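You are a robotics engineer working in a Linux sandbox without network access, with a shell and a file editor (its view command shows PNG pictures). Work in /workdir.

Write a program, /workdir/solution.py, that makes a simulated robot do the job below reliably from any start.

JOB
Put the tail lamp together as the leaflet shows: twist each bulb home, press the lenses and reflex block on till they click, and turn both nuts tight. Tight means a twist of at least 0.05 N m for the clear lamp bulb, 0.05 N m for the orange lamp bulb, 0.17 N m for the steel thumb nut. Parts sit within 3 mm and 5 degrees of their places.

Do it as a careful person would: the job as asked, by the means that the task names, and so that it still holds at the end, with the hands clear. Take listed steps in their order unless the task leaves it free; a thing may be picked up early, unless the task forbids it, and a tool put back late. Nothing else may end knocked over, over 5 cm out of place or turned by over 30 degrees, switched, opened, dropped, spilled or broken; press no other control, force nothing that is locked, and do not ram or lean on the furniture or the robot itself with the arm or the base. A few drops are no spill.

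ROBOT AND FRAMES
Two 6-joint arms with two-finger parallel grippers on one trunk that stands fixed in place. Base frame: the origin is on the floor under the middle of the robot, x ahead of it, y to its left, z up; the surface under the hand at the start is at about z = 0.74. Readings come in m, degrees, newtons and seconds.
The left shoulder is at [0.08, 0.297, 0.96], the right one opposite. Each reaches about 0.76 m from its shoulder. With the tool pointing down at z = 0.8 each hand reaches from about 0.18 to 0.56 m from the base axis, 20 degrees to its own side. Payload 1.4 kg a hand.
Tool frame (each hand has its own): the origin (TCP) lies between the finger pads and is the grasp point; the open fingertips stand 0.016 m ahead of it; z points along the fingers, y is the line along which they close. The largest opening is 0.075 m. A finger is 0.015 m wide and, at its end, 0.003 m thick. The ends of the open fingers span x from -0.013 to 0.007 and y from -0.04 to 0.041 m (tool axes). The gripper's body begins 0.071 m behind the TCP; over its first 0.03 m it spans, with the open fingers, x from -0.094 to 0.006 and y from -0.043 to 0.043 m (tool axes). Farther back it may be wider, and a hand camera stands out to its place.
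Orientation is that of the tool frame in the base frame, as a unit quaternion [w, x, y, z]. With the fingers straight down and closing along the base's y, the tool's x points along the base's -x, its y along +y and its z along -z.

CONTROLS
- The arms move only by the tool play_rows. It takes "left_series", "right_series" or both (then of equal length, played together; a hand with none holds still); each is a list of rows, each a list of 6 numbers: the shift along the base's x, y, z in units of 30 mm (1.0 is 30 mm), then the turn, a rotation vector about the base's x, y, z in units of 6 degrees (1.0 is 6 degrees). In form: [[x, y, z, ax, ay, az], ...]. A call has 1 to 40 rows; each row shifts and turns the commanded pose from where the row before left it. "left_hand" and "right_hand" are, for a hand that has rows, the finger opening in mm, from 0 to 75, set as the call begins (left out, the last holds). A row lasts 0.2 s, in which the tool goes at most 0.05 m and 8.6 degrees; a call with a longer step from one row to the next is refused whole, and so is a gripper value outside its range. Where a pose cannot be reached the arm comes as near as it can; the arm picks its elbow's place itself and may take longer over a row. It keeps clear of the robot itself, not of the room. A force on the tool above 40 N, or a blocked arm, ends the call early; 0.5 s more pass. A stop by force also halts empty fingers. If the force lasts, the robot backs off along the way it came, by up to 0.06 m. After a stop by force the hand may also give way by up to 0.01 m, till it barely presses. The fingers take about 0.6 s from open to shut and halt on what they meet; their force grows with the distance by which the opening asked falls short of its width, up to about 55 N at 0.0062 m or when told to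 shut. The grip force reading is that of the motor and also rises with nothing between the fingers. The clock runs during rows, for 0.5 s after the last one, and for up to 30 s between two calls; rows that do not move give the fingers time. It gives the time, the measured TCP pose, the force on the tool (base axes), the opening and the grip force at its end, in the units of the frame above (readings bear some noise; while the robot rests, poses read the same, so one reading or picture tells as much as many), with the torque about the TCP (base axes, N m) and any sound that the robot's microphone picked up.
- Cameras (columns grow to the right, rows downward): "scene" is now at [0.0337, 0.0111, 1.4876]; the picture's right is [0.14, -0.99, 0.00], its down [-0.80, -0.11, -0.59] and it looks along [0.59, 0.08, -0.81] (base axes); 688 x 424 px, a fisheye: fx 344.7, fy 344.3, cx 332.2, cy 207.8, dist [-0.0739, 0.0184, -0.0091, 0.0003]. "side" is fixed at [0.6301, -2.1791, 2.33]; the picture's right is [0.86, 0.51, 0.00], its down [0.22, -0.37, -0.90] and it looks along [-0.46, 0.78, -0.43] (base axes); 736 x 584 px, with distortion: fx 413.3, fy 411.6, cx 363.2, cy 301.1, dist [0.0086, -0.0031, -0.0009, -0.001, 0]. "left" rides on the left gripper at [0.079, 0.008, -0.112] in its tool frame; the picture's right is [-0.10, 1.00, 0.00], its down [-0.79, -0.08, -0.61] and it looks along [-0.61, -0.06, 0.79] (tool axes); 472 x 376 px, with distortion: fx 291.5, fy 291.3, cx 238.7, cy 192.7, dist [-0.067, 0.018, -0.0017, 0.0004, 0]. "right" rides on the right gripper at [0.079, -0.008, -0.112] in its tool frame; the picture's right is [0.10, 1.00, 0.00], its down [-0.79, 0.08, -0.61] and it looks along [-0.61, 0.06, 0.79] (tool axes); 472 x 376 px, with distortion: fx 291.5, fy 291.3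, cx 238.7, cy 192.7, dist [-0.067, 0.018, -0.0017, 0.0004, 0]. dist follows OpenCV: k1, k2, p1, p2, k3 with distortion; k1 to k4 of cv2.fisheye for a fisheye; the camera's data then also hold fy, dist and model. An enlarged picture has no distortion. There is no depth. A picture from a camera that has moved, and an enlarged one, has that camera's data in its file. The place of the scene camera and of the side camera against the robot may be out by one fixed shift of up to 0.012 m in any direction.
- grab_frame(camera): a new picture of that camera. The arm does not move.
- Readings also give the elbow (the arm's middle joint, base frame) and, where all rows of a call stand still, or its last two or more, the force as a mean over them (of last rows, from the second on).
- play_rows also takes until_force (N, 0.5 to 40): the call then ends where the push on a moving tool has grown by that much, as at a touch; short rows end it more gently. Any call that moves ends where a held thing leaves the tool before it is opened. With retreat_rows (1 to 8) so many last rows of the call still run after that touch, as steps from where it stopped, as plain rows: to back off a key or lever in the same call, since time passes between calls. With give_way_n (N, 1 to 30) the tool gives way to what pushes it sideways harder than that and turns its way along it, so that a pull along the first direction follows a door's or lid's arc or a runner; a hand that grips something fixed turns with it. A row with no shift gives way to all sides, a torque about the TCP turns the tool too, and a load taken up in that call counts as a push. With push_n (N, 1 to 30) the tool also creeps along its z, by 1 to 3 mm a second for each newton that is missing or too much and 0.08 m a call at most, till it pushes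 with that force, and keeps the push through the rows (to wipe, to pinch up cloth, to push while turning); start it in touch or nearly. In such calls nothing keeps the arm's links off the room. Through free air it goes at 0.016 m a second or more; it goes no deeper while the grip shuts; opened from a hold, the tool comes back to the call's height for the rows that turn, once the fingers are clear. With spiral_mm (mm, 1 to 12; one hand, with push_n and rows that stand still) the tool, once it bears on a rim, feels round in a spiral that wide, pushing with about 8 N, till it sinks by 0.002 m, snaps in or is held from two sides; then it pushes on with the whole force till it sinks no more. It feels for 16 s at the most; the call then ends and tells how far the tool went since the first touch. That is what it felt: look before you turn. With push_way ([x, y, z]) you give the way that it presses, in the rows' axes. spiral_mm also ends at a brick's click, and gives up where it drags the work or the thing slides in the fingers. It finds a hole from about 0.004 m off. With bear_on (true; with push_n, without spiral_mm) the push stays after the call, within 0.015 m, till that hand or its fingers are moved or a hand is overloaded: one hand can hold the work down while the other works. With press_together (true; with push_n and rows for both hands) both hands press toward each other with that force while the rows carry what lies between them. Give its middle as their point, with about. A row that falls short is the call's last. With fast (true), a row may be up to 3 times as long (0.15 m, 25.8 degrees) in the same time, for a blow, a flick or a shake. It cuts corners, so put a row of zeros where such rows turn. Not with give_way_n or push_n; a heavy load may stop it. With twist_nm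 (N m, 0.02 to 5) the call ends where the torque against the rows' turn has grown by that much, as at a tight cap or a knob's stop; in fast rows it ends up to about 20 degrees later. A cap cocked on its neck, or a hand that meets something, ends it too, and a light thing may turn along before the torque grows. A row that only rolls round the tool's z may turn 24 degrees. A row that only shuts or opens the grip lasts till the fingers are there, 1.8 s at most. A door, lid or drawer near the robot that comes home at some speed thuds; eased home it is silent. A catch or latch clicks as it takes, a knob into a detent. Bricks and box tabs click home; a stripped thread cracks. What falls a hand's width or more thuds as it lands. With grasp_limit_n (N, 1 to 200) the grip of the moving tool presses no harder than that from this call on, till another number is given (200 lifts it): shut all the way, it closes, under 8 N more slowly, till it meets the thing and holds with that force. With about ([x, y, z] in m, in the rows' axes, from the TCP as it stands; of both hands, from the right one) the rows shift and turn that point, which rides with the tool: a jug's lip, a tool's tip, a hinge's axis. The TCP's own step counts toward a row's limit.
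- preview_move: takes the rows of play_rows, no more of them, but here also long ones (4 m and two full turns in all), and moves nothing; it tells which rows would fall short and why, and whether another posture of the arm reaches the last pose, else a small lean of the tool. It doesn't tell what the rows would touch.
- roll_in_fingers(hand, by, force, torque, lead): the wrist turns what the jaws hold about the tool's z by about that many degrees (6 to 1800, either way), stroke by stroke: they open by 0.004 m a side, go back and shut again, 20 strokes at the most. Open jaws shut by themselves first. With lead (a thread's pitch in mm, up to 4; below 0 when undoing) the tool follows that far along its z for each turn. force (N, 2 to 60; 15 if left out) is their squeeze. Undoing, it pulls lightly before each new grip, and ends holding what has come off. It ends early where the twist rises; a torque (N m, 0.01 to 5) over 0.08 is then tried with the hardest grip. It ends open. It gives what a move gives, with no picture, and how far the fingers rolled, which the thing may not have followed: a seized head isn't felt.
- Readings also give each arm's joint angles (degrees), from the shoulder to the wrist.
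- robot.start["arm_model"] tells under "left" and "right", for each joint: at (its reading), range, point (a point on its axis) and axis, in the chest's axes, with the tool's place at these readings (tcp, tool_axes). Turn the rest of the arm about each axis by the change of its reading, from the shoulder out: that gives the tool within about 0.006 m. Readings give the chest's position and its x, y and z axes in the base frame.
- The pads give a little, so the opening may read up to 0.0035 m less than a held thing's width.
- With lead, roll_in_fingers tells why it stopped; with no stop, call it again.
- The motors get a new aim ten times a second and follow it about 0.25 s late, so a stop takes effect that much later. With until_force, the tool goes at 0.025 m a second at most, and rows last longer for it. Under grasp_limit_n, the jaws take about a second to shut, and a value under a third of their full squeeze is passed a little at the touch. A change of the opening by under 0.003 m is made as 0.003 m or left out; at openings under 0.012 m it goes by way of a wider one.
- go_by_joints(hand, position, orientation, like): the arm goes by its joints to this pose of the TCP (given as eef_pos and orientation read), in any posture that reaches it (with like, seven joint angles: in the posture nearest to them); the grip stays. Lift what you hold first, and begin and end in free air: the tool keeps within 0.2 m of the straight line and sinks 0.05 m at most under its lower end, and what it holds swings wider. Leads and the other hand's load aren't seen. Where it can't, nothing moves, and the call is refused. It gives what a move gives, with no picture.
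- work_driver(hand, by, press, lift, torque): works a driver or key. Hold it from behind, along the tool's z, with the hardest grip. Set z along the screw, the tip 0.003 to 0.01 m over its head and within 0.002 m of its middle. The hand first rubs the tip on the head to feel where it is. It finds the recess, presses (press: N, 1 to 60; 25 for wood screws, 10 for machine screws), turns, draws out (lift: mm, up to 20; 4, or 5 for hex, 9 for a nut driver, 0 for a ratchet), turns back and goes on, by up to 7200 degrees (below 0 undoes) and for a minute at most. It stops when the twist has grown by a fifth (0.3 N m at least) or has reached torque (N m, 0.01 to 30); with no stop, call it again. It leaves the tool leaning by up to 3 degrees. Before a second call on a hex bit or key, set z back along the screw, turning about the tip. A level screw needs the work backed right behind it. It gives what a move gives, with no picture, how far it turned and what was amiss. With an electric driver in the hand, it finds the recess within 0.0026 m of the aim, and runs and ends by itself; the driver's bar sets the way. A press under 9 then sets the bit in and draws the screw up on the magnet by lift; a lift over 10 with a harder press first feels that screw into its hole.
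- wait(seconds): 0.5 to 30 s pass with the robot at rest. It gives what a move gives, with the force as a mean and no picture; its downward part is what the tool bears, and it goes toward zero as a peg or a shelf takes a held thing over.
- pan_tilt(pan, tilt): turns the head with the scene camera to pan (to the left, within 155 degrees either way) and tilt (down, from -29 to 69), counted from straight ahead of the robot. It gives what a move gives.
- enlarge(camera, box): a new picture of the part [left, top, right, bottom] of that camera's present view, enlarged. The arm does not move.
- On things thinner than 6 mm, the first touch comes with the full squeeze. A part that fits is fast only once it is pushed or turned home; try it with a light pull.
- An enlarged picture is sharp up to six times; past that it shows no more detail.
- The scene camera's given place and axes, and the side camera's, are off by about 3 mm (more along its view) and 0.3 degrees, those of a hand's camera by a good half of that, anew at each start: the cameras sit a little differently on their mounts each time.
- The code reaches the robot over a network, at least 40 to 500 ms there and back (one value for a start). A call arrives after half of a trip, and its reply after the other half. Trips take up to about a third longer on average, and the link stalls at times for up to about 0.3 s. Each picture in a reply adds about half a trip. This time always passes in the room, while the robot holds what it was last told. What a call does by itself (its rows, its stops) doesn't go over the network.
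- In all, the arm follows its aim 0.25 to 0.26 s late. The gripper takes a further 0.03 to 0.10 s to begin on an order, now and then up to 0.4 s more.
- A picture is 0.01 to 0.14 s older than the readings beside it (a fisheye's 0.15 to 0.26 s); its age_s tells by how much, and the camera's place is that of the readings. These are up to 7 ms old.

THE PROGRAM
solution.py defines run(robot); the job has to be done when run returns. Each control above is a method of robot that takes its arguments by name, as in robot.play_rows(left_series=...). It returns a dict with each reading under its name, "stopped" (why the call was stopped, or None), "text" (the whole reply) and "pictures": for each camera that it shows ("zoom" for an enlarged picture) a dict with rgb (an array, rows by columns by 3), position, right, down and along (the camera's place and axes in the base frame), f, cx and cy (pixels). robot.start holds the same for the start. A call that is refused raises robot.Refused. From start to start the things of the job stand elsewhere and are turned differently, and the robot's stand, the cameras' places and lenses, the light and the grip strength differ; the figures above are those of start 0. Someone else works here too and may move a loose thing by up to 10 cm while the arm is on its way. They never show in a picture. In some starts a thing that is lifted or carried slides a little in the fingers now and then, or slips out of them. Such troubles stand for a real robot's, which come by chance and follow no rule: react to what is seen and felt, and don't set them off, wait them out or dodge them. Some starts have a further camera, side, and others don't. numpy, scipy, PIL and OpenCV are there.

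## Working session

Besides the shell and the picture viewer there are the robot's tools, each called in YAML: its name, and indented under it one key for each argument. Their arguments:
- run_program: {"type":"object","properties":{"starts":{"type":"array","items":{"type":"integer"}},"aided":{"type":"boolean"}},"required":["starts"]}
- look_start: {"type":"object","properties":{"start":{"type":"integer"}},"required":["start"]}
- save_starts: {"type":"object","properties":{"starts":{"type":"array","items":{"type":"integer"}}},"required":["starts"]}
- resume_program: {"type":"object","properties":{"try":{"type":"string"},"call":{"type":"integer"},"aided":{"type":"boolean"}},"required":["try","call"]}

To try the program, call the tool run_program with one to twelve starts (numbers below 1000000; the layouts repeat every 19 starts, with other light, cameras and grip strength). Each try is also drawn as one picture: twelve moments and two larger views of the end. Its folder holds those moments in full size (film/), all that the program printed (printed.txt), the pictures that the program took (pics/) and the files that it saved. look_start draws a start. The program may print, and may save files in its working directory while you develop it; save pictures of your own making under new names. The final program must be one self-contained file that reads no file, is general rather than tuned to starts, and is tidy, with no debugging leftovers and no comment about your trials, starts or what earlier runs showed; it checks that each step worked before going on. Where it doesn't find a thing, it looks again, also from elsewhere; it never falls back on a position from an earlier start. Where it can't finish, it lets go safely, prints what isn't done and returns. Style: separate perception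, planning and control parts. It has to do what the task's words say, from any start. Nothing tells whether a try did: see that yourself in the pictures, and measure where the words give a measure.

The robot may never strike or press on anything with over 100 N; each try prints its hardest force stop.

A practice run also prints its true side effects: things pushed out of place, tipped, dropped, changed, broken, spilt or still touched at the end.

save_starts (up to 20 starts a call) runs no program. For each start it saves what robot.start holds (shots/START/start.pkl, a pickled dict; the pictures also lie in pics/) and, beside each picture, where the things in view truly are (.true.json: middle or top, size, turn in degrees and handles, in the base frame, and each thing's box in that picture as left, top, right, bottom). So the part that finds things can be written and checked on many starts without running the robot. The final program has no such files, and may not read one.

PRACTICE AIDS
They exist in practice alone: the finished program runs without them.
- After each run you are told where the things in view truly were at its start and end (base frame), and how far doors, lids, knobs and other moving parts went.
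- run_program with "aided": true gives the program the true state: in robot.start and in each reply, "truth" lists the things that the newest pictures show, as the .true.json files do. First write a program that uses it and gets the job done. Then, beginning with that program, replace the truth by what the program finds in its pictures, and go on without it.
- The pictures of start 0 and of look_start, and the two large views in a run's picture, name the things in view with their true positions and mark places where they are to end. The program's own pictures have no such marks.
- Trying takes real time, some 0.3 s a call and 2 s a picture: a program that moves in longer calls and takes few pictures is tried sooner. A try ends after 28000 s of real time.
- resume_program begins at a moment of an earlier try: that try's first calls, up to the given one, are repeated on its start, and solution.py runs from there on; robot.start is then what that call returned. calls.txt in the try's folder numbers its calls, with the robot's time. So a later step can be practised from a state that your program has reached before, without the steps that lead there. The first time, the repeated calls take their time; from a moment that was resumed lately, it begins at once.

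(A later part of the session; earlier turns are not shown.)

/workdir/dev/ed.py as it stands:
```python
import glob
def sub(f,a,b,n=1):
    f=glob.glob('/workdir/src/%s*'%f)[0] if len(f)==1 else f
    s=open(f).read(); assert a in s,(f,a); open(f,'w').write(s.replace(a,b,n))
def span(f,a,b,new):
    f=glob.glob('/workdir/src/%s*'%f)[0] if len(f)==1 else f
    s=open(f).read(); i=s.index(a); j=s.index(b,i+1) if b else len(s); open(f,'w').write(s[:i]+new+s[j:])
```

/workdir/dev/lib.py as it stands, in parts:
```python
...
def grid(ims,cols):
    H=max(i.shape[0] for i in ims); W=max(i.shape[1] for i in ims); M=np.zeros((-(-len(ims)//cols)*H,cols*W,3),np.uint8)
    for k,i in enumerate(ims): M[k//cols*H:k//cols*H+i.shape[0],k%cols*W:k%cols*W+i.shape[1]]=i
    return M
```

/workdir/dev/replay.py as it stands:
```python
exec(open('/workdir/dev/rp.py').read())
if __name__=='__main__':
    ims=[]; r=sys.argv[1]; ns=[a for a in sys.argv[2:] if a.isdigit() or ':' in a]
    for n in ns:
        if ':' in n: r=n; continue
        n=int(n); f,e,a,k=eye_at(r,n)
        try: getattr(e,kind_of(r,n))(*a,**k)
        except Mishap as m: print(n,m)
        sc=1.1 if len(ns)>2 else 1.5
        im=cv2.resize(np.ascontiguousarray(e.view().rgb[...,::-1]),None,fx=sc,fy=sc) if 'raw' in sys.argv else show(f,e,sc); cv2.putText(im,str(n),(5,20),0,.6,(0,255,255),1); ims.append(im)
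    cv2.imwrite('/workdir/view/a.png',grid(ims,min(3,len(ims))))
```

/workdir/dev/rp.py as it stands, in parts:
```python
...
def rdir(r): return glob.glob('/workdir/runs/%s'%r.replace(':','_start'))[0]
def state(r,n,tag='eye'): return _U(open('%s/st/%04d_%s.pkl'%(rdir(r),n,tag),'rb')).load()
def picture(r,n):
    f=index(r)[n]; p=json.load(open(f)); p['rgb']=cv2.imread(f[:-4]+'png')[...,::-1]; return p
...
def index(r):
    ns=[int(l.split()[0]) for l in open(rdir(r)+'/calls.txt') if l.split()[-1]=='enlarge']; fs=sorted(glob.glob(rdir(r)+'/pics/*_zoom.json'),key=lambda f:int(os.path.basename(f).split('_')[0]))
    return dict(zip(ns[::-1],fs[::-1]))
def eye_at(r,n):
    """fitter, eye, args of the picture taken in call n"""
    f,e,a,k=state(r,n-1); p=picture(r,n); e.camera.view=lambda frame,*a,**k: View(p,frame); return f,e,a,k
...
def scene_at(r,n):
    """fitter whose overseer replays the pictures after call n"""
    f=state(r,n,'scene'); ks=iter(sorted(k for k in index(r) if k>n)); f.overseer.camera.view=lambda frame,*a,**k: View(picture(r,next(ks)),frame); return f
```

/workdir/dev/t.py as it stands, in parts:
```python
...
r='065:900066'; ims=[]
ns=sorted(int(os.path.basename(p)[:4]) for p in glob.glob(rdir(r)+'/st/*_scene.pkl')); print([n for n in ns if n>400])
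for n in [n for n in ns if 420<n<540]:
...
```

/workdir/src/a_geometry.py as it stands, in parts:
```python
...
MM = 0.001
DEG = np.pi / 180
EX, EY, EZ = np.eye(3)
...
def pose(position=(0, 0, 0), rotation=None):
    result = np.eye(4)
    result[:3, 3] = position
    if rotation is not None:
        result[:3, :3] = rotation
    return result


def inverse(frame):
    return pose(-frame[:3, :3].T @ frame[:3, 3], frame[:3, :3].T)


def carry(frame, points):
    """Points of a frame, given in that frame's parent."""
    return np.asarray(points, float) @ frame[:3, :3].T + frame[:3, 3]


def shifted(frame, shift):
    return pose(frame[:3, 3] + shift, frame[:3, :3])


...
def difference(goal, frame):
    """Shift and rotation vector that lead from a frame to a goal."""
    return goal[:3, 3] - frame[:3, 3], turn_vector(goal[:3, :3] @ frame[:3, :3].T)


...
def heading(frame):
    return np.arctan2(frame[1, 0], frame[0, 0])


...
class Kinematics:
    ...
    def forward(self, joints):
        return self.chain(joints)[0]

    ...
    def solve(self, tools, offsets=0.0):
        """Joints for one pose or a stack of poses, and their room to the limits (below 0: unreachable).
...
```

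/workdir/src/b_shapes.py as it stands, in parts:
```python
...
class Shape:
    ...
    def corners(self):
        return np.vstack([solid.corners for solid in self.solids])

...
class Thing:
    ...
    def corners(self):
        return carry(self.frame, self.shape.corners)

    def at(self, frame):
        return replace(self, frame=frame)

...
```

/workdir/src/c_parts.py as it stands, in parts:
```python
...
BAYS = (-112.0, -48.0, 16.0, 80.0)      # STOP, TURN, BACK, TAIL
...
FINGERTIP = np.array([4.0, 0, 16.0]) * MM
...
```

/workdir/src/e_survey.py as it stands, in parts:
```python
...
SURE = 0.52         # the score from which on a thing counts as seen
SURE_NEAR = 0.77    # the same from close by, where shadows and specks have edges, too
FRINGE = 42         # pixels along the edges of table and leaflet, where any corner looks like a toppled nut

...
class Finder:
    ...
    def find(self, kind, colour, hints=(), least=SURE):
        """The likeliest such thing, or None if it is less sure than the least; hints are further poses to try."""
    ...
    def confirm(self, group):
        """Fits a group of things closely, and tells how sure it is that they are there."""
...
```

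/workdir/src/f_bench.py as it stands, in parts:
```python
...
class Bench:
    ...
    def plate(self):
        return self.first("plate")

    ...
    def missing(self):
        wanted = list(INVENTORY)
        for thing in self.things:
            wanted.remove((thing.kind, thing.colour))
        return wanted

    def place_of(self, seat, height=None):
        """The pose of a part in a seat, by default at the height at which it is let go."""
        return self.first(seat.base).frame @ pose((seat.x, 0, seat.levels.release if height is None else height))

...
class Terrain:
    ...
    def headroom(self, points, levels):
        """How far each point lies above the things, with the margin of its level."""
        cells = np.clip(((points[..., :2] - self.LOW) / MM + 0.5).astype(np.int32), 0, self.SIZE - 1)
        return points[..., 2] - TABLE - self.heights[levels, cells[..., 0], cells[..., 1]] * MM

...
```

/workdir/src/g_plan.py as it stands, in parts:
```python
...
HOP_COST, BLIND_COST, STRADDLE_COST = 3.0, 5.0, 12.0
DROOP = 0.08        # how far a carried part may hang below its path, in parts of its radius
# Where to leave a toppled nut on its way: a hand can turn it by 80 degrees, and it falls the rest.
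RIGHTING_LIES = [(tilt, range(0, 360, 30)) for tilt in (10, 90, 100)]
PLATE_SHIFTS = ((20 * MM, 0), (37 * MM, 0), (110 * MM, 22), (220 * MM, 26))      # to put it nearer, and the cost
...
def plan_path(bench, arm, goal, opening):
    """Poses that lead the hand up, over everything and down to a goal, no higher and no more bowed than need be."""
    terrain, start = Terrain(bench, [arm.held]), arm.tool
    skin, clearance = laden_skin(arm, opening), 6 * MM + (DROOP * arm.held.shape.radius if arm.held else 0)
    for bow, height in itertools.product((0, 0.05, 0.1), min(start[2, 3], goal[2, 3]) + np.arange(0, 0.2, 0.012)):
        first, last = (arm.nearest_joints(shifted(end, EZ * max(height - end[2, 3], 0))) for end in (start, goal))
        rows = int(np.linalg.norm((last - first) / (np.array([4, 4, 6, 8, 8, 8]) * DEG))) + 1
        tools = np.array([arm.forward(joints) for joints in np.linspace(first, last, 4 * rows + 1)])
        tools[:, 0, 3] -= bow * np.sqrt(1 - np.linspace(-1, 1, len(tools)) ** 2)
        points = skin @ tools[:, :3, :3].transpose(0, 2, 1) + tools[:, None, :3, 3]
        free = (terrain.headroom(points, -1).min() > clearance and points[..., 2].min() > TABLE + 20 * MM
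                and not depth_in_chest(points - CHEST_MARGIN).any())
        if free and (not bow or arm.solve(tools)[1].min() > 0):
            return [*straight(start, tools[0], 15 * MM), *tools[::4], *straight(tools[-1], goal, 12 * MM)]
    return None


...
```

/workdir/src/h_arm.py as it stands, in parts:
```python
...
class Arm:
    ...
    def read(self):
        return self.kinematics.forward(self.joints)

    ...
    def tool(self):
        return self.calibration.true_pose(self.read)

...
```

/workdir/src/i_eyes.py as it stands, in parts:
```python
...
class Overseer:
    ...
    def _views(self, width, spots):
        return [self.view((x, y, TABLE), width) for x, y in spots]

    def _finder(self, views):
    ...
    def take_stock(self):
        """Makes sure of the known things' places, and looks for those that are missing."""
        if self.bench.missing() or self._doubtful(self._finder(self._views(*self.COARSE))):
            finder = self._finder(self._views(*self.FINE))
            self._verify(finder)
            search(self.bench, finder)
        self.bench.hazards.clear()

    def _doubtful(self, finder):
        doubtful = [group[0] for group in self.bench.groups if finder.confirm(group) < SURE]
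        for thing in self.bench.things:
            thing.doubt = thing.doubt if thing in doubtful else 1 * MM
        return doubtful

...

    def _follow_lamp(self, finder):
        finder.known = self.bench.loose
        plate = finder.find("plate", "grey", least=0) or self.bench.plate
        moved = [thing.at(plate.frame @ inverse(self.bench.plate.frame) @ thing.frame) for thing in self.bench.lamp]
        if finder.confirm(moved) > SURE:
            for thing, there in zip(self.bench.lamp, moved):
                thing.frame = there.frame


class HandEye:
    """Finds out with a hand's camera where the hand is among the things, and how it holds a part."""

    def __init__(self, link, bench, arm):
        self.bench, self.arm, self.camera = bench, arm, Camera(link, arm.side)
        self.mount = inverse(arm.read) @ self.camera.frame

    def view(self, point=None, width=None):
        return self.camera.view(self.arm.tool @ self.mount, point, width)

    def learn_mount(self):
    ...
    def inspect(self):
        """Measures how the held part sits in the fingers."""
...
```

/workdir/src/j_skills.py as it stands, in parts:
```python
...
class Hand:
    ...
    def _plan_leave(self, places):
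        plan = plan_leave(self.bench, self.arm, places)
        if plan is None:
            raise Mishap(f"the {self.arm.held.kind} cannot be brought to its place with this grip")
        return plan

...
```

```bash
cd /workdir && cat src/f_bench.py | sed -n 1,140p; cat dev/z_debug.py | head -120
```

```text
# =============================================================================
# Planning: what is where, and what goes where
# =============================================================================


@dataclass(frozen=True)
class Levels:
    """Heights of a part's foot on its way into a seat."""
    entry: float        # where it is lined up, above all that stands around
    mouths: tuple       # where it can catch
    release: float      # where the hand lets go
    rest: float         # where it then lies
    home: float         # where it is once it is fast

    @staticmethod
    def of(entry, mouths, release, rest, home):
        return Levels(entry * MM, tuple(mouth * MM for mouth in mouths), release * MM, rest * MM, home * MM)


LEVELS = {"reflector": Levels.of(56, [SOCKET_TOP + 1.5], REFLECTOR_FOOT + 0.8, REFLECTOR_FOOT, REFLECTOR_FOOT),
          "bulb": Levels.of(56, [SOCKET_TOP], BULB_FOOT + 0.7, BULB_FOOT, BULB_FOOT - 2),
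          "lens": Levels.of(80, [REFLECTOR_FOOT + 23, BOSS_TOP + 0.5], PLATE_TOP + 1.2, PLATE_TOP + 1.5, PLATE_TOP),
          "block": Levels.of(80, [BOSS_TOP + 0.5], PLATE_TOP + 1.2, PLATE_TOP + 1.5, PLATE_TOP),
          "rim": Levels.of(105, [PLATE_TOP + 58], PLATE_TOP + 29, PLATE_TOP, PLATE_TOP),
          "nut": Levels.of(60, [STUD_TOP + 0.3], STUD_TOP - 6, STUD_TOP - 6, PLATE_TOP + RIM_TOP + 0.5)}


@dataclass(eq=False)
class Seat:
    """A part's place on the plate or in the rack."""
    name: str
    kind: str
    colour: str
    x: float
    levels: Levels
    base: str = "plate"
    thing: Thing = None
    fast: bool = False
    clicked: bool = False
    failures: int = 0       # how often its part would not go home


def lamp_steps():
    """The leaflet's steps in their order; the seats of one step may be filled in any order."""
    def seats(kind, places):
        return [Seat(f"{name} {kind}", kind, colour, x * MM, LEVELS[kind]) for name, x, colour in places]

    def bays(*colours):
        return [place for place in zip(("STOP", "TURN", "BACK", "TAIL"), BAYS, colours) if place[2]]

    return [seats("reflector", bays(*["grey"] * 4)),
            seats("bulb", bays(None, "orange", None, None)),
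            seats("bulb", bays("clear", None, "clear", "clear")),
            seats("lens", bays(None, "orange", "clear", None)),     # inner ones first, for the fingers' sake
            seats("lens", bays("red", None, None, "red")),
            seats("block", [("reflex", BLOCK_BAY, "red")]),
            seats("rim", [("lamp", 0, "grey")]),
            seats("nut", zip(("left", "right"), STUDS, ["grey"] * 2))]


def rack_seats():
    levels = Levels.of(35, [RACK_TOP], *[RACK_FLOOR] * 3)
    return [Seat("rack's hole", "bulb", "any", x * MM, levels, "rack") for x in RACK_HOLES]


class Bench:
    """All that is known about the table and the things on it."""

    def __init__(self):
        self.things = []
        self.table = self.leaflet = None        # outlines on the table's plane
        self.hazards = []                       # spots around which something may stand unseen
        self.steps = lamp_steps()

    @property
    def seats(self):
        return [seat for step in self.steps for seat in step]

    def first(self, kind):
        return next((thing for thing in self.things if thing.kind == kind), None)

    @property
    def plate(self):
        return self.first("plate")

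    @property
    def fitted(self):
        return [seat.thing for seat in self.seats if seat.thing]

    @property
    def lamp(self):
        return [self.plate] + self.fitted if self.plate else []

    @property
    def loose(self):
        return [thing for thing in self.things if thing not in self.lamp]

    @property
    def parts(self):
        """The parts that are still to be fitted."""
        return [thing for thing in self.loose if thing.kind != "rack"]

    @property
    def groups(self):
        """The things, gathered into those that move together."""
        return [self.lamp] * bool(self.plate) + [[thing] for thing in self.loose]

    def whole(self, thing):
        """A thing with all that is fitted to it."""
        return self.lamp if thing is self.plate else [thing]

    def missing(self):
        wanted = list(INVENTORY)
        for thing in self.things:
            wanted.remove((thing.kind, thing.colour))
        return wanted

    def place_of(self, seat, height=None):
        """The pose of a part in a seat, by default at the height at which it is let go."""
        return self.first(seat.base).frame @ pose((seat.x, 0, seat.levels.release if height is None else height))

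    def free_holes(self):
        return [seat for seat in rack_seats() if self.first("rack")
                and all(np.linalg.norm(thing.position - self.place_of(seat)[:3, 3]) > 12 * MM for thing in self.things)]

    def unseat(self, thing):
        for seat in self.seats:
            if seat.thing is thing:
                seat.thing, seat.fast, seat.clicked, seat.failures = None, False, False, 0

    def forget(self, thing):
        self.unseat(thing)
        self.things.remove(thing)
        self.hazards.append(thing.middle)


class Terrain:
    """How high things stand on each square millimetre, drawn with several margins around them."""

    LOW, SIZE = np.array([-0.45, -1.0]), np.array([1550, 2000])
import os, sys, time, pickle, types, traceback, glob, re
np.set_printoptions(precision=1,suppress=True,linewidth=220); cv2.setNumThreads(1)
LOG=open('log.txt','w'); G=types.SimpleNamespace(n=0,clock=0,truth=[],depth=0,t0=time.time(),fitter=None,last=None)
def log(*a): print('%4d %5.0f'%(G.n,G.clock),' '*G.depth,*a,file=LOG,flush=True)
_shapes={('S',k):v for k,v in SHAPES.items()}; _shapes.update({('F',k):v for k,v in FINGERS.items()}); _shapes.update({('O',0):OPEN_FINGERS,('P',0):PALM})
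_mod=types.ModuleType('sol'); sys.modules['sol']=_mod
for _k,_v in list(globals().items()):
    if isinstance(_v,type) and _v.__module__==Thing.__module__ and _v is not Thing: _v.__module__='sol'; setattr(_mod,_k,_v)
Thing.__module__='sol'; _mod.Thing=Thing
class _P(pickle.Pickler):
    def persistent_id(s,o):
        if isinstance(o,Shape): return next(k for k,v in _shapes.items() if v is o)
        if o is G.robot: return ('R',0)
class _U(pickle.Unpickler):
    def persistent_load(s,k): return G.robot if k[0]=='R' else _shapes[k]
def wrapm(cls,name,before=None,after=None):
    f=getattr(cls,name)
    def g(self,*a,**k):
        if before: before(self,*a,**k); G.depth+=1
        try: r=f(self,*a,**k)
        except Mishap as e:
            if after: after(self,e,*a,**k)
            raise
        finally:
            if before: G.depth-=1
        if after: after(self,r,*a,**k)
        return r
    setattr(cls,name,g)
def _called(self,r,name,**k):
    G.n+=1
    if isinstance(r,Exception): log('REFUSED',r); return
    G.clock=r.get('clock',G.clock)
    if r.get('truth') and name in('enlarge','grab_frame'): G.truth=r['truth']['things'] if isinstance(r['truth'],dict) else r['truth']
    if r.get('stopped') or r.get('heard') or 'out of reach' in r['text']: log('!!',(r.get('stopped') or '')[:70],r.get('heard',''),[l for l in r['text'].split('\n') if 'out of reach' in l])
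wrapm(Link,'call',None,_called)
def truth(thing,pos=None):
    if not G.truth: return ''
    pos=thing.middle if pos is None else pos; c=[x for x in G.truth if x['name'].endswith(thing.kind)]; pl=[x for x in G.truth if x['name'].endswith('plate')]
    if not c: return ''
    x=min(c,key=lambda x:np.linalg.norm(np.array(x['centre'])-pos))
    if np.linalg.norm(np.array(x['centre'])-pos)>.05: return 'T far'
    if pl and thing.kind!='plate':
        P=G.fitter.bench.plate.frame; y=pl[0]['yaw']*DEG; y=heading(P)+wrap(y-heading(P),np.pi)
        return 'T%s tilt %s est%s'%(carry(inverse(pose([*pl[0]['centre'][:2],TABLE],turn(EZ*y))),x['centre'])*1e3,x['tilt'],carry(inverse(P),pos)*1e3)
    return 'T%s yaw %s'%(np.array(x['centre'])*1e3,x['yaw'])
_align=align; FITS=[]
def align(view,things,screens,leeways,searches=1):
    f=_align(view,things,screens,leeways,searches); FITS.append((f,leeways)); return f
def _dump(tag,o):
    os.makedirs('st',exist_ok=True); _P(open('st/%04d_%s.pkl'%(G.n,tag),'wb')).dump(o)
def _slim():
    r=G.fitter.link.readings
    for k in('pictures','truth','arm_model'): r.pop(k,None)
    return G.fitter
_view=Camera.view
def _v(self,frame,point=None,width=None):
    v=_view(self,frame,point,width); G.last=v; return v
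Camera.view=_v
def _loc0(self,*a,**k): FITS.clear(); G.tool=self.arm.tool; G.grip=self.arm.grip; _dump('eye',(_slim(),self,a,k))
def _loc(self,r,focus,*a,**k):
    fo=self.bench.lamp if focus is self.bench.plate else [focus]; f,L=max(FITS,key=lambda x:x[0].support()+.3*x[0].support(fo)); A=self.arm; d,w=difference(A.tool,G.tool); B=turn(-EZ*A.joints[0])
    log('locate',A.side[0],focus.kind,'x%d sup %.2f/%.2f n%d'%(len(FITS),f.support(),f.support(fo),f.sought(fo)),B@d*1e3,B@w/DEG,'slide',(L[1].root@L[1].state)[[0,1,2,5]]/[MM,MM,MM,DEG],truth(focus) if a or k else '','FAIL' if isinstance(r,Exception) else '')
    print(G.n,A.side[0],f.support(),f.sought(),*A.aim,*A.joints,*A.tool[:3,3],*turn_vector(A.tool[:3,:3]),A.held is not None,file=CAL,flush=True)
wrapm(HandEye,'locate',_loc0,_loc); CAL=open('cal.txt','w')
def _ins(self,r,*a,**k):
    A=self.arm; d,w=difference(A.grip,G.grip); m=A.held.shape.middle
    log('inspect',A.held.kind,'x%d sup %.2f'%(len(FITS),max(f.support() for f,_ in FITS)),(carry(A.grip,m)-carry(G.grip,m))*1e3,w/DEG,'op %.1f'%(A.opening*1e3),truth(A.held,carry(A.tool@A.grip,m)),'FAIL' if r else '')
wrapm(HandEye,'inspect',_loc0,_ins)
wrapm(HandEye,'learn_mount',None,lambda s,r:log('mount',s.mount[:3,3]*1e3,'%.2f'%FITS[-1][0].support()))
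def _lean(T): return round(float(np.arctan2(-T[2,0],-T[2,2])/DEG))
wrapm(Hand,'pick',lambda s,h:log('PICK',s.arm.side,h.thing.colour,h.thing.kind,h.thing.middle*1e3,'lean',_lean(h.thing.frame@h.take),'>',_lean(h.place@h.leave),h.seat.name if h.seat else h.place[:2,3]*1e3,'cost %.1f'%h.cost,'q',s.arm.solve(h.thing.frame@h.take)[0]/DEG))
for _n in('insert','put_down','press','twist','calibrate','check_seated','seat_rim','drag','_pass_mouth','_stir'):
    if hasattr(Hand,_n): wrapm(Hand,_n,lambda s,*a,_n=_n,**k:log(_n.upper(),s.arm.side,*[x.name for x in a if isinstance(x,Seat)],*['lean %.0f %.0f..%.0f'%(x.lean/DEG,x.start/DEG,x.end/DEG) for x in a if isinstance(x,Stroke)]))
def _ci(s,r,focus,local,heights,tol,spot=PAD,**k):
    A=s.arm; g=focus.frame@local; log('close_in ->',turn(-EZ*A.joints[0])@(carry(A.tool,spot)-carry(g,spot))*1e3,difference(A.tool,g)[1]/DEG)
wrapm(Hand,'close_in',None,_ci)
wrapm(Hand,'_stroke',None,lambda s,r,*a,**k:log('stroke',r if isinstance(r,Exception) else (r[0],round(r[1]/DEG)),'lag %.1f op %.1f'%(s.arm.lag/DEG,s.arm.opening*1e3),s.arm.reading('wrist_torque')))
wrapm(Arm,'push',None,lambda s,r,t,spot,f,**k:log('press' if f[-1][2]<-9 else 'push',np.array(f[-1]),turn(-EZ*s.joints[0])@(carry(s.tool,spot)-carry(np.reshape(t,(-1,4,4))[-1],spot))*1e3,s.reading('ft_force')))
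for _n in('take_stock','look_anew'): wrapm(Overseer,_n,lambda s:(setattr(G,'n0',G.n),_dump('scene',_slim())),lambda s,r,_n=_n:log(_n,'calls',G.n-G.n0,'missing',s.bench.missing(),'head',s.camera.frame[:3,3]*1e3,'real %.0f cpu %.0f'%(time.time()-G.t0,time.process_time())))
wrapm(Bench,'forget',lambda s,t:log('FORGET',t.colour,t.kind,t.middle*1e3))
class _Stop(Exception): pass
def _adv(s):
    _dump('state',_slim())
    if s.bench.plate and not s.uncalibrated:
        for x in s.bench.seats:
            if x.kind in CONFIG.get('skip',()) or x.name in CONFIG.get('skip',()): x.fast=True
    if not s.undone() or s.undone()[0].kind==CONFIG.get('stop') or time.time()-G.t0>CONFIG.get('real',4000) or os.path.exists('/workdir/STOP'): raise _Stop
def _adv1(s,r):
    if isinstance(r,Exception):
        log('MISHAP',r); G.mis=getattr(G,'mis',0)+1
        if G.mis>=CONFIG.get('mishaps',99): raise _Stop
wrapm(Fitter,'advance',_adv,_adv1)
def run(robot):
    G.robot=robot
    if robot.start.get('clock',1)>0:
        d,n=CONFIG['resume']; G.n=n; G.fitter=_U(open('/workdir/runs/%s/st/%04d_state.pkl'%(d,n),'rb')).load()
    else: G.fitter=Fitter(robot)
    try: G.fitter.work(); G.fitter.leave()
    except _Stop: pass
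    except Exception: log(traceback.format_exc()); print('CRASH')
    log('END undone',[x.name for x in G.fitter.undone()],'real %.0f cpu %.0f'%(time.time()-G.t0,time.process_time()))
```

```bash
cd /workdir && cat > /tmp/a.py <<'E'
exec(open('/workdir/dev/rp.py').read())
r='065:900066'
f,e,a,k=eye_at(r,444); e.inspect()
A=e.arm; H=[h for h in f.hands if h.arm is A][0]
seat=[s for s in f.bench.seats if s.name=='BACK lens'][0]
base=f.bench.plate; levels=seat.levels
frame,opening=H._plan_leave([f.bench.place_of(seat)])
local = shifted(inverse(base.frame) @ frame, -EZ * levels.release)
goal=shifted(base.frame @ local @ inverse(A.grip), EZ * levels.entry)
path=plan_path(f.bench,A,goal,A.opening)
print('plate',base.position*1e3,heading(base.frame)/DEG)
for t in f.bench.things: print(t.kind,t.colour,t.middle*1e3, t.corners[:,2].max()*1e3)
for p in path: print(p[:3,3]*1e3,(p@A.grip)[:3,3]*1e3,A.solve(p)[0]/DEG)
g=state(r,445,'state'); B=g.arms[1]
print(B.side,'tool',B.tool[:3,3]*1e3,'aim',B.aim/DEG,'joints',B.joints/DEG, difference(B.read,B.kinematics.forward(B.aim))[0]*1e3)
print(g.link.readings['text'])
E
python /tmp/a.py; python dev/replay.py 065:900066 444 448 raw
```

```text
plate [533.  -22.4 740. ] -93.72527822347112
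plate grey [533.  -22.4 758.5] 777.0
rim grey [656.5 -42.9 745.8] 751.5
lens red [ 591.3 -274.3  768.9] 797.6999999999999
lens red [ 687.  -393.5  768.9] 797.6999999999999
block red [ 381.7 -113.6  753. ] 766.0
lens clear [ 467.3 -452.5  768.9] 797.6999999999999
reflector grey [540.3  89.3 768.9] 780.1999999999999
reflector grey [536.2  25.5 768.9] 780.1999999999999
reflector grey [532.  -38.4 768.9] 780.1999999999999
reflector grey [ 527.8 -102.3  768.9] 780.1999999999999
rack wood [431.6  15.8 746.7] 753.3
bulb orange [536.2  25.5 781.9] 805.8659318178152
bulb clear [540.3  89.3 781.9] 805.8659318178152
bulb clear [ 527.8 -102.3  781.9] 805.8659318178152
bulb clear [532.  -38.4 781.9] 805.8659318178152
nut grey [379.8 190.6 748. ] 756.0
nut grey [770.6 259.9 748. ] 756.0
lens orange [ 376.  -397.1  768.9] 797.6999999999999
[ 459.6 -452.1  819.9] [ 465.6 -450.7  776.3] [-24.1  33.1 101.4  24.9  12.6 -28.6]
[ 459.6 -452.1  834.3] [ 465.6 -450.7  790.7] [-24.1  31.6 100.1  27.7  12.6 -28.6]
[ 459.6 -452.1  848.7] [ 465.6 -450.7  805.1] [-24.1  30.3  98.6  30.6  12.6 -28.6]
[ 459.6 -452.1  863.1] [ 465.6 -450.7  819.5] [-24.1  29.1  96.9  33.5  12.6 -28.6]
[ 459.6 -452.1  877.5] [ 465.6 -450.7  833.9] [-24.1  28.   95.   36.4  12.6 -28.6]
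[ 459.6 -452.1  877.5] [ 465.6 -450.7  833.9] [-24.1  28.   95.   36.4  12.6 -28.6]
[ 471.6 -435.8  878.3] [ 477.1 -434.2  834.6] [-21.3  29.3  92.8  37.4  11.3 -25.5]
[ 482.9 -418.5  879. ] [ 487.9 -417.   835.2] [-18.4  30.7  90.5  38.4  10.  -22.3]
[ 493.6 -400.4  879.6] [ 498.2 -398.9  835.8] [-15.6  32.   88.2  39.3   8.6 -19.2]
[ 503.4 -381.5  880.1] [ 507.6 -380.1  836.3] [-12.7  33.4  85.9  40.3   7.3 -16.1]
[ 512.4 -361.8  880.6] [ 516.3 -360.5  836.7] [ -9.9  34.8  83.6  41.3   6.  -13. ]
[ 520.6 -341.5  881. ] [ 524.2 -340.2  837.1] [-7.  36.1 81.3 42.3  4.7 -9.8]
[ 527.8 -320.4  881.2] [ 531.2 -319.3  837.3] [-4.2 37.5 79.  43.3  3.3 -6.7]
[ 534.  -298.7  881.4] [ 537.3 -297.8  837.5] [-1.4 38.8 76.7 44.3  2.  -3.6]
[ 539.1 -276.5  881.5] [ 542.3 -275.7  837.6] [ 1.5 40.2 74.4 45.3  0.7 -0.5]
[ 543.2 -253.8  881.5] [ 546.4 -253.2  837.6] [ 4.3 41.5 72.1 46.3 -0.6  2.7]
[ 546.2 -230.6  881.4] [ 549.4 -230.1  837.5] [ 7.2 42.9 69.8 47.2 -2.   5.8]
[ 548.  -207.1  881.2] [ 551.3 -206.8  837.3] [10.  44.2 67.5 48.2 -3.3  8.9]
[ 548.6 -183.3  880.9] [ 552.1 -183.1  837. ] [12.9 45.6 65.2 49.2 -4.6 12. ]
[ 548.  -159.3  880.5] [ 551.7 -159.2  836.7] [15.7 46.9 62.9 50.2 -5.9 15.2]
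[ 546.2 -135.1  880.1] [ 550.2 -135.1  836.2] [18.5 48.3 60.7 51.2 -7.3 18.3]
[ 543.1 -110.8  879.5] [ 547.4 -110.9  835.7] [21.4 49.6 58.4 52.2 -8.6 21.4]
[538.8 -86.5 878.9] [543.5 -86.7 835.1] [24.2 51.  56.1 53.2 -9.9 24.5]
[533.3 -62.3 878.2] [538.4 -62.5 834.5] [ 27.1  52.3  53.8  54.2 -11.2  27.7]
[526.4 -38.3 877.5] [532.  -38.4 833.8] [ 29.9  53.7  51.5  55.2 -12.6  30.8]
[526.4 -38.3 870.6] [532.  -38.4 826.9] [ 29.9  53.7  52.9  53.6 -12.6  30.8]
[526.4 -38.3 863.7] [532.  -38.4 820. ] [ 29.9  53.9  54.3  52.2 -12.6  30.8]
right tool [535.6 -68.  879.3] aim [ 29.4  53.1  54.1  52.7 -10.   29.9] joints [ 28.2  51.3  54.5  53.9 -16.   27.7] [  9.4 -29.9  14.5]
clock: 708.3
left_eef_pos: [0.0573, 0.5594, 0.981]
left_orientation: [0.009, -0.669, 0.743, 0.025]
left_ft_force: [-0.1, 0.4, -0.2]
left_wrist_torque: [0.01, 0.0, 0.01]
left_opening: 0.0385
left_gripper_force: 0.0
left_joint angles: [-89.0, 4.1, 0.0, 99.7, 73.4, 91.2, -5.0]
left_elbow: [0.0611, 0.339, 1.223]
right_eef_pos: [0.5353, -0.0769, 0.8778]
right_orientation: [0.218, 0.022, 0.975, -0.04]
right_ft_force: [3.5, -2.6, 5.2]
right_wrist_torque: [-0.29, -0.03, 0.07]
right_opening: 0.0566
right_gripper_force: 37.7
right_joint angles: [28.0, 51.3, 0.0, 54.6, 53.9, 106.0, 27.7]
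right_elbow: [0.2589, -0.194, 1.1251]
right joints allow a turn about the tool's z of: [90.0, -150.0]
chest position: [-0.0002, -0.0001, 0.9596]
chest axes: [[1.0, 0.0, 0.0001], [0.0, 1.0, 0.0001], [-0.0001, -0.0001, 1.0]]
head pan, tilt: [0.0, 59.9]Traceback (most recent call last):
  File "/workdir/dev/replay.py", line 6, in <module>
    n=int(n); f,e,a,k=eye_at(r,n)
                      ~~~~~~^^^^^
  File "<string>", line 17, in eye_at
  File "<string>", line 8, in state
FileNotFoundError: [Errno 2] No such file or directory: '/workdir/runs/065_start900066/st/0447_eye.pkl'
```

```bash
cd /workdir && cat > /tmp/a.py <<'E'
exec(open('/workdir/dev/rp.py').read())
r='065:900066'
ims=[cv2.resize(picture(r,n)['rgb'][...,::-1],(500,400)) for n in (441,444,448)]
cv2.imwrite('/workdir/view/a.png',grid(ims,3))
E
python /tmp/a.py; grep -n -i -E 'slid|slip|someone|moved' runs/065_start900066/printed.txt | head
```

```text
1:Mishap: a lens nearby may have been moved.
```

View /workdir/view/a.png

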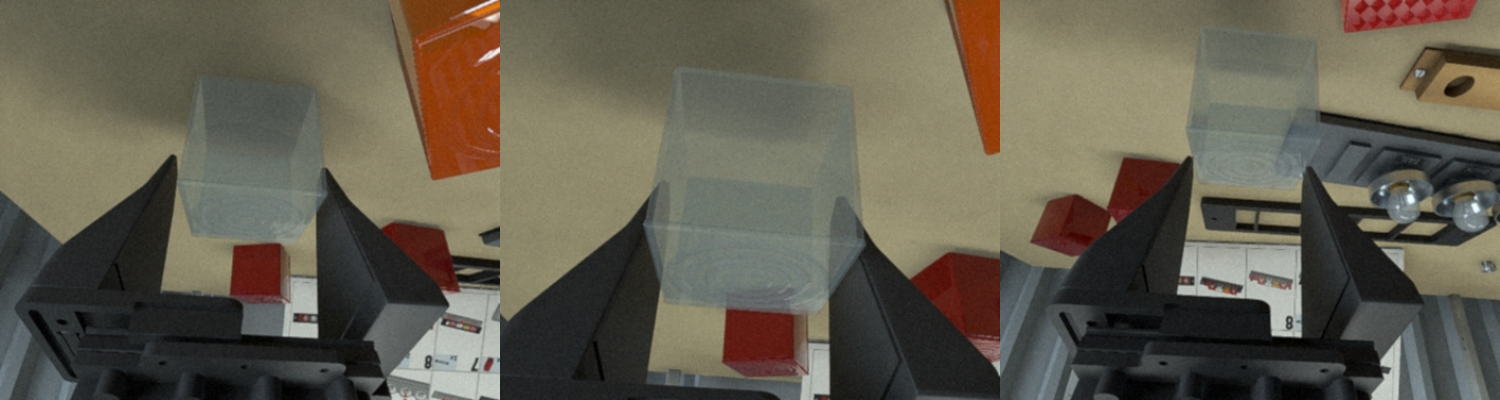

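```bash
cd /workdir && grep -n "BAYS\b" src/c_parts.py | head -3; grep -n "def at" -A4 src/b_shapes.py; grep -n "doubt" src/b_shapes.py; for d in runs/06[345]_*; do echo -n "$(basename $d):$(ls $d/pics 2>/dev/null | wc -l) "; done; echo
cat > /tmp/b.py <<'E'
exec(open('/workdir/dev/rp.py').read())
import random
random.seed(int(sys.argv[1]))
ds=[d for d in sorted(glob.glob('/workdir/runs/06[345]_*')) if len(glob.glob(d+'/pics/*'))>100 and '900066' not in d][int(sys.argv[1])::2]
for d in ds:
    r=os.path.basename(d).replace('_start',':')
    ns=sorted(int(os.path.basename(x)[:4]) for x in glob.glob(d+'/st/*_scene.pkl'))[1:]
    for n in sorted(random.sample(ns,6)):
        try:
            f=scene_at(r,n); o=f.overseer; b=f.bench
            if n+1 not in index(r): continue
            fd=o._finder(o._views(*o.COARSE)); t=time.time()
            s0=fd.confirm(b.lamp); t=time.time()-t
            fd.known=b.loose
            ss=[fd.confirm([x.at(b.plate.frame@pose(EX*k*.064)@inverse(b.plate.frame)@x.frame) for x in b.lamp]) for k in(-1,1)]
            print(r,n,len(b.fitted),'%.2f | %.2f %.2f  t%.1f'%(s0,*ss,t),flush=True)
        except Exception as ex: print(r,n,'EX',repr(ex))
E
(python /tmp/b.py 0 > /tmp/b0.txt & python /tmp/b.py 1 > /tmp/b1.txt; wait); cat /tmp/b0.txt /tmp/b1.txt | grep -v EX | sort -k4 -n | awk 'NR<=25 || NR%10==0'; cat /tmp/b0.txt /tmp/b1.txt | grep -c EX; echo; cat /tmp/b0.txt /tmp/b1.txt | grep -v EX | awk '{m=($6>$7)?$6:$7; print m, $0}' | sort -n | tail -12; echo;  cat /tmp/b0.txt /tmp/b1.txt | grep -v EX | awk '{m=($6>$7)?$6:$7; print $4-m, $0}' | sort -n | head
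```

```text
2:BAYS = (-112.0, -48.0, 16.0, 80.0)      # STOP, TURN, BACK, TAIL
24:    for x in BAYS:
39:    windows = [(x, 29.9) for x in BAYS] + [(BLOCK_BAY, 12.9)]
201:    def at(self, frame):
202-        return replace(self, frame=frame)
203-
204-    def hides(self, eye, points, swell, among=True):
205-        hidden = among & passes_ball(eye, points, self.middle, self.shape.radius + 2 * abs(swell))
185:    doubt: float = 1 * MM       # how far it may be from this place
063_start799998:940 063_start800017:984 063_start800036:1014 063_start800061:1056 063_start800080:1092 063_start800100:990 063_start800119:1238 063_start800136:968 063_start800163:1080 063_start800182:1030 063_start800198:908 063_start800208:970 064_start800100:1044 064_start800138:1206 064_start800157:1370 064_start800176:1322 064_start800195:1332 064_start800214:1270 065_start900003:884 065_start900024:1032 065_start900045:880 065_start900066:878 065_start900086:880 065_start900101:1008 065_start900118:956 065_start900127:930 065_start900150:1022 065_start900163:936 065_start900192:1222 065_start900211:1262 
065:900024 106 2 0.05 | 0.07 0.00  t0.0
064:800195 466 7 0.46 | 0.36 0.37  t0.1
063:800182 799 13 0.71 | 0.64 0.51  t0.0
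065:900150 209 5 0.76 | 0.55 0.59  t0.1
065:900086 172 4 0.77 | 0.59 0.60  t0.0
065:900086 276 6 0.77 | 0.60 0.61  t0.1
065:900086 382 8 0.77 | 0.58 0.62  t0.1
065:900211 250 4 0.77 | 0.60 0.62  t0.1
063:800036 427 7 0.78 | 0.57 0.58  t0.1
063:800061 414 7 0.78 | 0.59 0.63  t0.1
065:900163 431 9 0.78 | 0.54 0.49  t0.1
063:800036 331 5 0.79 | 0.58 0.59  t0.0
063:800036 446 7 0.79 | 0.58 0.58  t0.1
063:800136 390 7 0.79 | 0.58 0.64  t0.1
063:800182 212 4 0.79 | 0.59 0.63  t0.1
065:900086 332 7 0.79 | 0.58 0.62  t0.1
065:900118 333 7 0.79 | 0.57 0.60  t0.1
065:900163 273 6 0.79 | 0.57 0.61  t0.1
065:900211 360 6 0.79 | 0.60 0.58  t0.1
063:800036 612 10 0.80 | 0.49 0.42  t0.0
063:800061 484 8 0.80 | 0.60 0.65  t0.1
063:800136 290 6 0.80 | 0.59 0.64  t0.1
063:800136 313 6 0.80 | 0.60 0.63  t0.1
063:800182 447 7 0.80 | 0.57 0.59  t0.1
064:800195 673 10 0.80 | 0.50 0.40  t0.1
063:800036 227 4 0.81 | 0.60 0.62  t0.0
065:900101 103 2 0.82 | 0.54 0.58  t0.0
063:800136 588 11 0.84 | 0.45 0.51  t0.1
063:800198 541 10 0.85 | 0.50 0.41  t0.1
064:800157 920 11 0.86 | 0.41 0.54  t0.0
063:800061 779 13 0.88 | 0.62 0.59  t0.1
065:900101 655 11 0.88 | 0.44 0.52  t0.1
063:800080 87 0 0.89 | 0.71 0.74  t0.0
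064:800195 29 0 0.89 | 0.68 0.69  t0.0
063:800198 859 15 0.90 | 0.62 0.61  t0.1
065:900127 1015 15 0.90 | 0.59 0.63  t0.1
065:900163 1044 15 0.91 | 0.61 0.61  t0.1
063:800100 29 0 0.93 | 0.72 0.73  t0.0
063:800100 928 12 0.94 | 0.63 0.62  t0.1
064:800195 1271 15 0.95 | 0.64 0.66  t0.1
0

0.73 063:800080 120 0 0.90 | 0.71 0.73  t0.0
0.73 063:800100 29 0 0.93 | 0.72 0.73  t0.0
0.73 064:800100 29 0 0.93 | 0.72 0.73  t0.0
0.73 064:800100 48 0 0.93 | 0.72 0.73  t0.0
0.73 064:800100 67 0 0.94 | 0.71 0.73  t0.0
0.73 064:800176 29 0 0.93 | 0.72 0.73  t0.0
0.74 063:800080 87 0 0.89 | 0.71 0.74  t0.0
0.74 063:800100 50 0 0.93 | 0.72 0.74  t0.0
0.74 063:800119 87 0 0.96 | 0.74 0.73  t0.0
0.75 063:800119 67 0 0.95 | 0.72 0.75  t0.0
0.75 063:800208 29 0 0.89 | 0.70 0.75  t0.0
0.76 064:800214 93 0 0.95 | 0.76 0.73  t0.0

-0.02 065:900024 106 2 0.05 | 0.07 0.00  t0.0
0.07 063:800182 799 13 0.71 | 0.64 0.51  t0.0
0.09 064:800195 466 7 0.46 | 0.36 0.37  t0.1
0.14 063:800208 29 0 0.89 | 0.70 0.75  t0.0
0.15 063:800061 414 7 0.78 | 0.59 0.63  t0.1
0.15 063:800061 484 8 0.80 | 0.60 0.65  t0.1
0.15 063:800061 91 0 0.86 | 0.67 0.71  t0.0
0.15 063:800080 87 0 0.89 | 0.71 0.74  t0.0
0.15 063:800136 390 7 0.79 | 0.58 0.64  t0.1
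0.15 065:900086 382 8 0.77 | 0.58 0.62  t0.1
```

```bash
cd /workdir && sed -n 136,219p src/f_bench.py; grep -n "def laden_skin" -A8 src/*.py; grep -n "^PAD\|^FINGERTIP\|PAD, FINGERTIP" src/*.py
```

```text
class Terrain:
    """How high things stand on each square millimetre, drawn with several margins around them."""

    LOW, SIZE = np.array([-0.45, -1.0]), np.array([1550, 2000])
    MARGINS = (0, 2, 4, 7, 11)

    def __init__(self, bench, without=()):
        blocks = [] if bench.leaflet is None else [(240, bench.leaflet)]
        for thing in [*bench.things, *(HAZARD.at(pose((*spot[:2], TABLE))) for spot in bench.hazards)]:
            if thing not in without:
                bodies = [carry(thing.frame, solid.corners) for solid in thing.shape.solids]
                blocks += [((corners[:, 2].max() - TABLE) / MM, corners[:, :2]) for corners in bodies]
        self.heights = np.zeros((len(self.MARGINS), *self.SIZE), np.uint8)
        for top, corners in sorted(blocks, key=lambda block: block[0]):
            outline = cv2.convexHull(np.round((corners - self.LOW)[:, ::-1] / MM * 16).astype(np.int32))
            for layer, margin in zip(self.heights, self.MARGINS):
                cv2.fillConvexPoly(layer, outline, round(top + margin), shift=4)
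                if margin:
                    cv2.polylines(layer, [outline], True, round(top + margin), 2 * margin, shift=4)

    def headroom(self, points, levels):
        """How far each point lies above the things, with the margin of its level."""
        cells = np.clip(((points[..., :2] - self.LOW) / MM + 0.5).astype(np.int32), 0, self.SIZE - 1)
        return points[..., 2] - TABLE - self.heights[levels, cells[..., 0], cells[..., 1]] * MM

    def crowding(self, tools, opening, mirror):
        """For each pose of the hand: 0 where it has plenty of room, up to infinity where it touches."""
        skin, levels = hand_skin(opening, mirror)
        points = skin @ tools[:, :3, :3].transpose(0, 2, 1) + tools[:, None, :3, 3]
        free = clears_table(tools, opening, mirror) & (depth_in_chest(points) < 3 * MM)
        cost = np.where(free, 200 * depth_in_chest(points - CHEST_MARGIN), np.inf)
        for extra, price in enumerate((np.inf, 1.5, 0.7)):
            cost[(self.headroom(points, levels + extra) < 0).any(1)] += price
        return cost

    def straddling(self, tools, width, mirror):
        """For each pose of the hand, whether its fingers, shut on a part, could catch on a neighbour as wide."""
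        return np.isinf(self.crowding(tools, width - 3 * MM, mirror))

    def blindness(self, tools):
        """For each pose of the hand, how badly its camera sees the fingertips.

        They may be hidden or seen from level; worse, the camera may be behind the chest or covered by a part."""
        sight = np.linspace([64, 0, -86], [21, 0, -14], 12) * MM @ tools[:, :3, :3].transpose(0, 2, 1)
        headroom = self.headroom(sight + tools[:, None, :3, 3], 2)
        hidden, covered = (headroom < 0).any(1), ramp(headroom[:, 0], 0, -6 * MM)
        behind = ramp(sight[:, 0, 0] + tools[:, 0, 3], 0.19, 0.15)
        return np.maximum(hidden, 0.3 * ramp(sight[:, 0, 2], 25 * MM, 8 * MM)) + 4 * behind + 12 * covered


@functools.cache
def skin_of(shape, *spacings):
    """Points on each solid of a shape; the last spacing holds for all further solids."""
    return [solid.surface(spacings[min(index, len(spacings) - 1)] * MM) for index, solid in enumerate(shape.solids)]


def hand_skin(opening, mirror):
    """Points on the hand in tool axes, and the level of margin that each needs."""
    groups = [(points + EY * side * opening / 2, int(index > 1)) for side in (-1, 1)
              for index, points in enumerate(skin_of(FINGERS[side], 4, 5, 9, 14))]
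    groups += [(points, 2) for points in skin_of(PALM, 22, 40) + skin_of(BOOMS[mirror], 12, 9)]
    return (np.vstack([points for points, _ in groups]),
            np.concatenate([np.full(len(points), level) for points, level in groups]))


def laden_skin(arm, opening):
    """Points on a hand and on what it holds, in tool axes."""
    load = [carry(arm.grip, points) for points in skin_of(arm.held.shape, 14)] if arm.held else []
    return np.vstack([hand_skin(opening, arm.mirror)[0], *load])


def depth_in_chest(points):
    """How far some points have to move forward to be clear of the shelf that bears the arms."""
    x, y, z = np.moveaxis(points, -1, 0)
    depths = np.min([CHEST_FRONT - x, 0.45 - np.abs(y), 2 * (0.885 - z), 2 * (z - 0.78)], axis=0)
    return np.clip(depths.max(-1), 0, 0.03)


def clears_table(tools, opening, mirror):
    """For each pose of the hand, whether all of it keeps its margin above the table."""
    skin, levels = hand_skin(opening, mirror)
    outer = ConvexHull(skin).vertices
    return (tools[:, 2, :3] @ skin[outer].T + tools[:, 2, 3:] > TABLE + (1 + 2.5 * levels[outer]) * MM).all(1)
src/f_bench.py:202:def laden_skin(arm, opening):
src/f_bench.py-203-    """Points on a hand and on what it holds, in tool axes."""
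src/f_bench.py-204-    load = [carry(arm.grip, points) for points in skin_of(arm.held.shape, 14)] if arm.held else []
src/f_bench.py-205-    return np.vstack([hand_skin(opening, arm.mirror)[0], *load])
src/f_bench.py-206-
src/f_bench.py-207-
src/f_bench.py-208-def depth_in_chest(points):
src/f_bench.py-209-    """How far some points have to move forward to be clear of the shelf that bears the arms."""
src/f_bench.py-210-    x, y, z = np.moveaxis(points, -1, 0)
src/c_parts.py:14:PAD = np.array([-1.0, 0, 7.0]) * MM
src/c_parts.py:15:FINGERTIP = np.array([4.0, 0, 16.0]) * MM
```

```bash
cd /workdir && cat > /tmp/e.py <<'E'
exec(open('/workdir/dev/ed.py').read())
sub('c','BAYS = (-112.0, -48.0, 16.0, 80.0)      # STOP, TURN, BACK, TAIL\n','BAYS = (-112.0, -48.0, 16.0, 80.0)      # STOP, TURN, BACK, TAIL\nBAY_PITCH = BAYS[1] - BAYS[0]\n')
sub('e','FRINGE = 42 ','SURE_LAMP = 0.77    # the same for the lamp, whose long edges and like bays still fit after a push along its length\nFRINGE = 42 ')
sub('i','''        doubtful = [group[0] for group in self.bench.groups if finder.confirm(group) < SURE]
''','''        doubtful = [group[0] for group in self.bench.groups
                    if finder.confirm(group) < (SURE_LAMP if group[0] is self.bench.plate else SURE)]
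''')
span('i','    def _follow_lamp','\n\nclass HandEye','''    def _follow_lamp(self, finder):
        """Takes the lamp to be where it shows best."""
        lamp, plate, finder.known = self.bench.lamp, self.bench.plate, self.bench.loose
        best, found = max(finder.confirm(lamp) + 0.05, SURE), finder.find("plate", "grey", least=0) or plate
        for frame in [base.frame @ pose(EX * bays * BAY_PITCH * MM) for base in (found, plate) for bays in (0, -1, 1)]:
            moved = [thing.at(frame @ inverse(plate.frame) @ thing.frame) for thing in lamp]
            if (score := finder.confirm(moved)) > best:
                best = score
                for thing, there in zip(lamp, moved):
                    thing.frame = there.frame
''')
sub('g','''DROOP = 0.08        # how far a carried part may hang below its path, in parts of its radius
''','''DROOP = 0.08        # how far a carried part may hang below its path, in parts of its radius
LENS_SLIDE = 12 * MM    # how much lower yet a lens may hang, which can slide a long way down between the fingers
''')
sub('g','''    for bow, height in itertools.product((0, 0.05, 0.1), min(start[2, 3], goal[2, 3]) + np.arange(0, 0.2, 0.012)):
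''','''    gripped_low = arm.held and arm.held.kind == "lens" and carry(inverse(arm.grip), FINGERTIP)[2] < 40 * MM
    manners = [(LENS_SLIDE, 0)] * bool(gripped_low) + [(0, 0), (0, 0.05), (0, 0.1)]
    for (spare, bow), height in itertools.product(manners, min(start[2, 3], goal[2, 3]) + np.arange(0, 0.2, 0.012)):
''')
sub('g','terrain.headroom(points, -1).min() > clearance and','terrain.headroom(points, -1).min() > clearance + spare and')
sub('g','if free and (not bow or arm.solve','if free and (not (spare or bow) or arm.solve')
E
python /tmp/e.py; cat > /tmp/a.py <<'E'
exec(open('/workdir/dev/rp.py').read())
for r,n in [('065:900066',454),('065:900024',106),('064:800195',466)]:
    f=scene_at(r,n); p=f.bench.plate; print(r,n,p.position*1e3,heading(p.frame)/DEG); t=time.time()
    f.overseer.take_stock(); print('  ->',p.position*1e3,heading(p.frame)/DEG,f.bench.missing(),time.time()-t)
    g=state(r,n+10,'state') if os.path.exists(rdir(r)+'/st/%04d_state.pkl'%(n+10)) else None
    if g: print('  was',g.bench.plate.position*1e3,heading(g.bench.plate.frame)/DEG)
r='065:900066'
f,e,a,k=eye_at(r,444); e.inspect()
A=e.arm; H=[h for h in f.hands if h.arm is A][0]
seat=[s for s in f.bench.seats if s.name=='BACK lens'][0]
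base=f.bench.plate; levels=seat.levels
frame,opening=H._plan_leave([f.bench.place_of(seat)])
local = shifted(inverse(base.frame) @ frame, -EZ * levels.release)
goal=shifted(base.frame @ local @ inverse(A.grip), EZ * levels.entry)
path=plan_path(f.bench,A,goal,A.opening); print(max((p@A.grip)[2,3] for p in path), carry(inverse(A.grip), FINGERTIP)*1e3)
E
python /tmp/a.py; awk 'length>120' src/*.py
```

```text
065:900066 454 [533.  -22.4 740. ] -93.72527822347112
  -> [527.5  35.7 740. ] -94.42649285194159 [] 2.134199380874634
  was [522.6 -28.5 740. ] -94.417975737738
065:900024 106 [ 467.4 -249.4  740. ] -94.91600605182681
  -> [ 467.  -249.7  740. ] -94.90070753928677 [] 0.8082945346832275
064:800195 466 [418.8 144.3 740. ] -52.470216199585046
  -> [422.4 146.4 740. ] -60.46123120287739 [] 2.0195395946502686
0.8500811283673498 [-2.7 -0.3 27.5]
```

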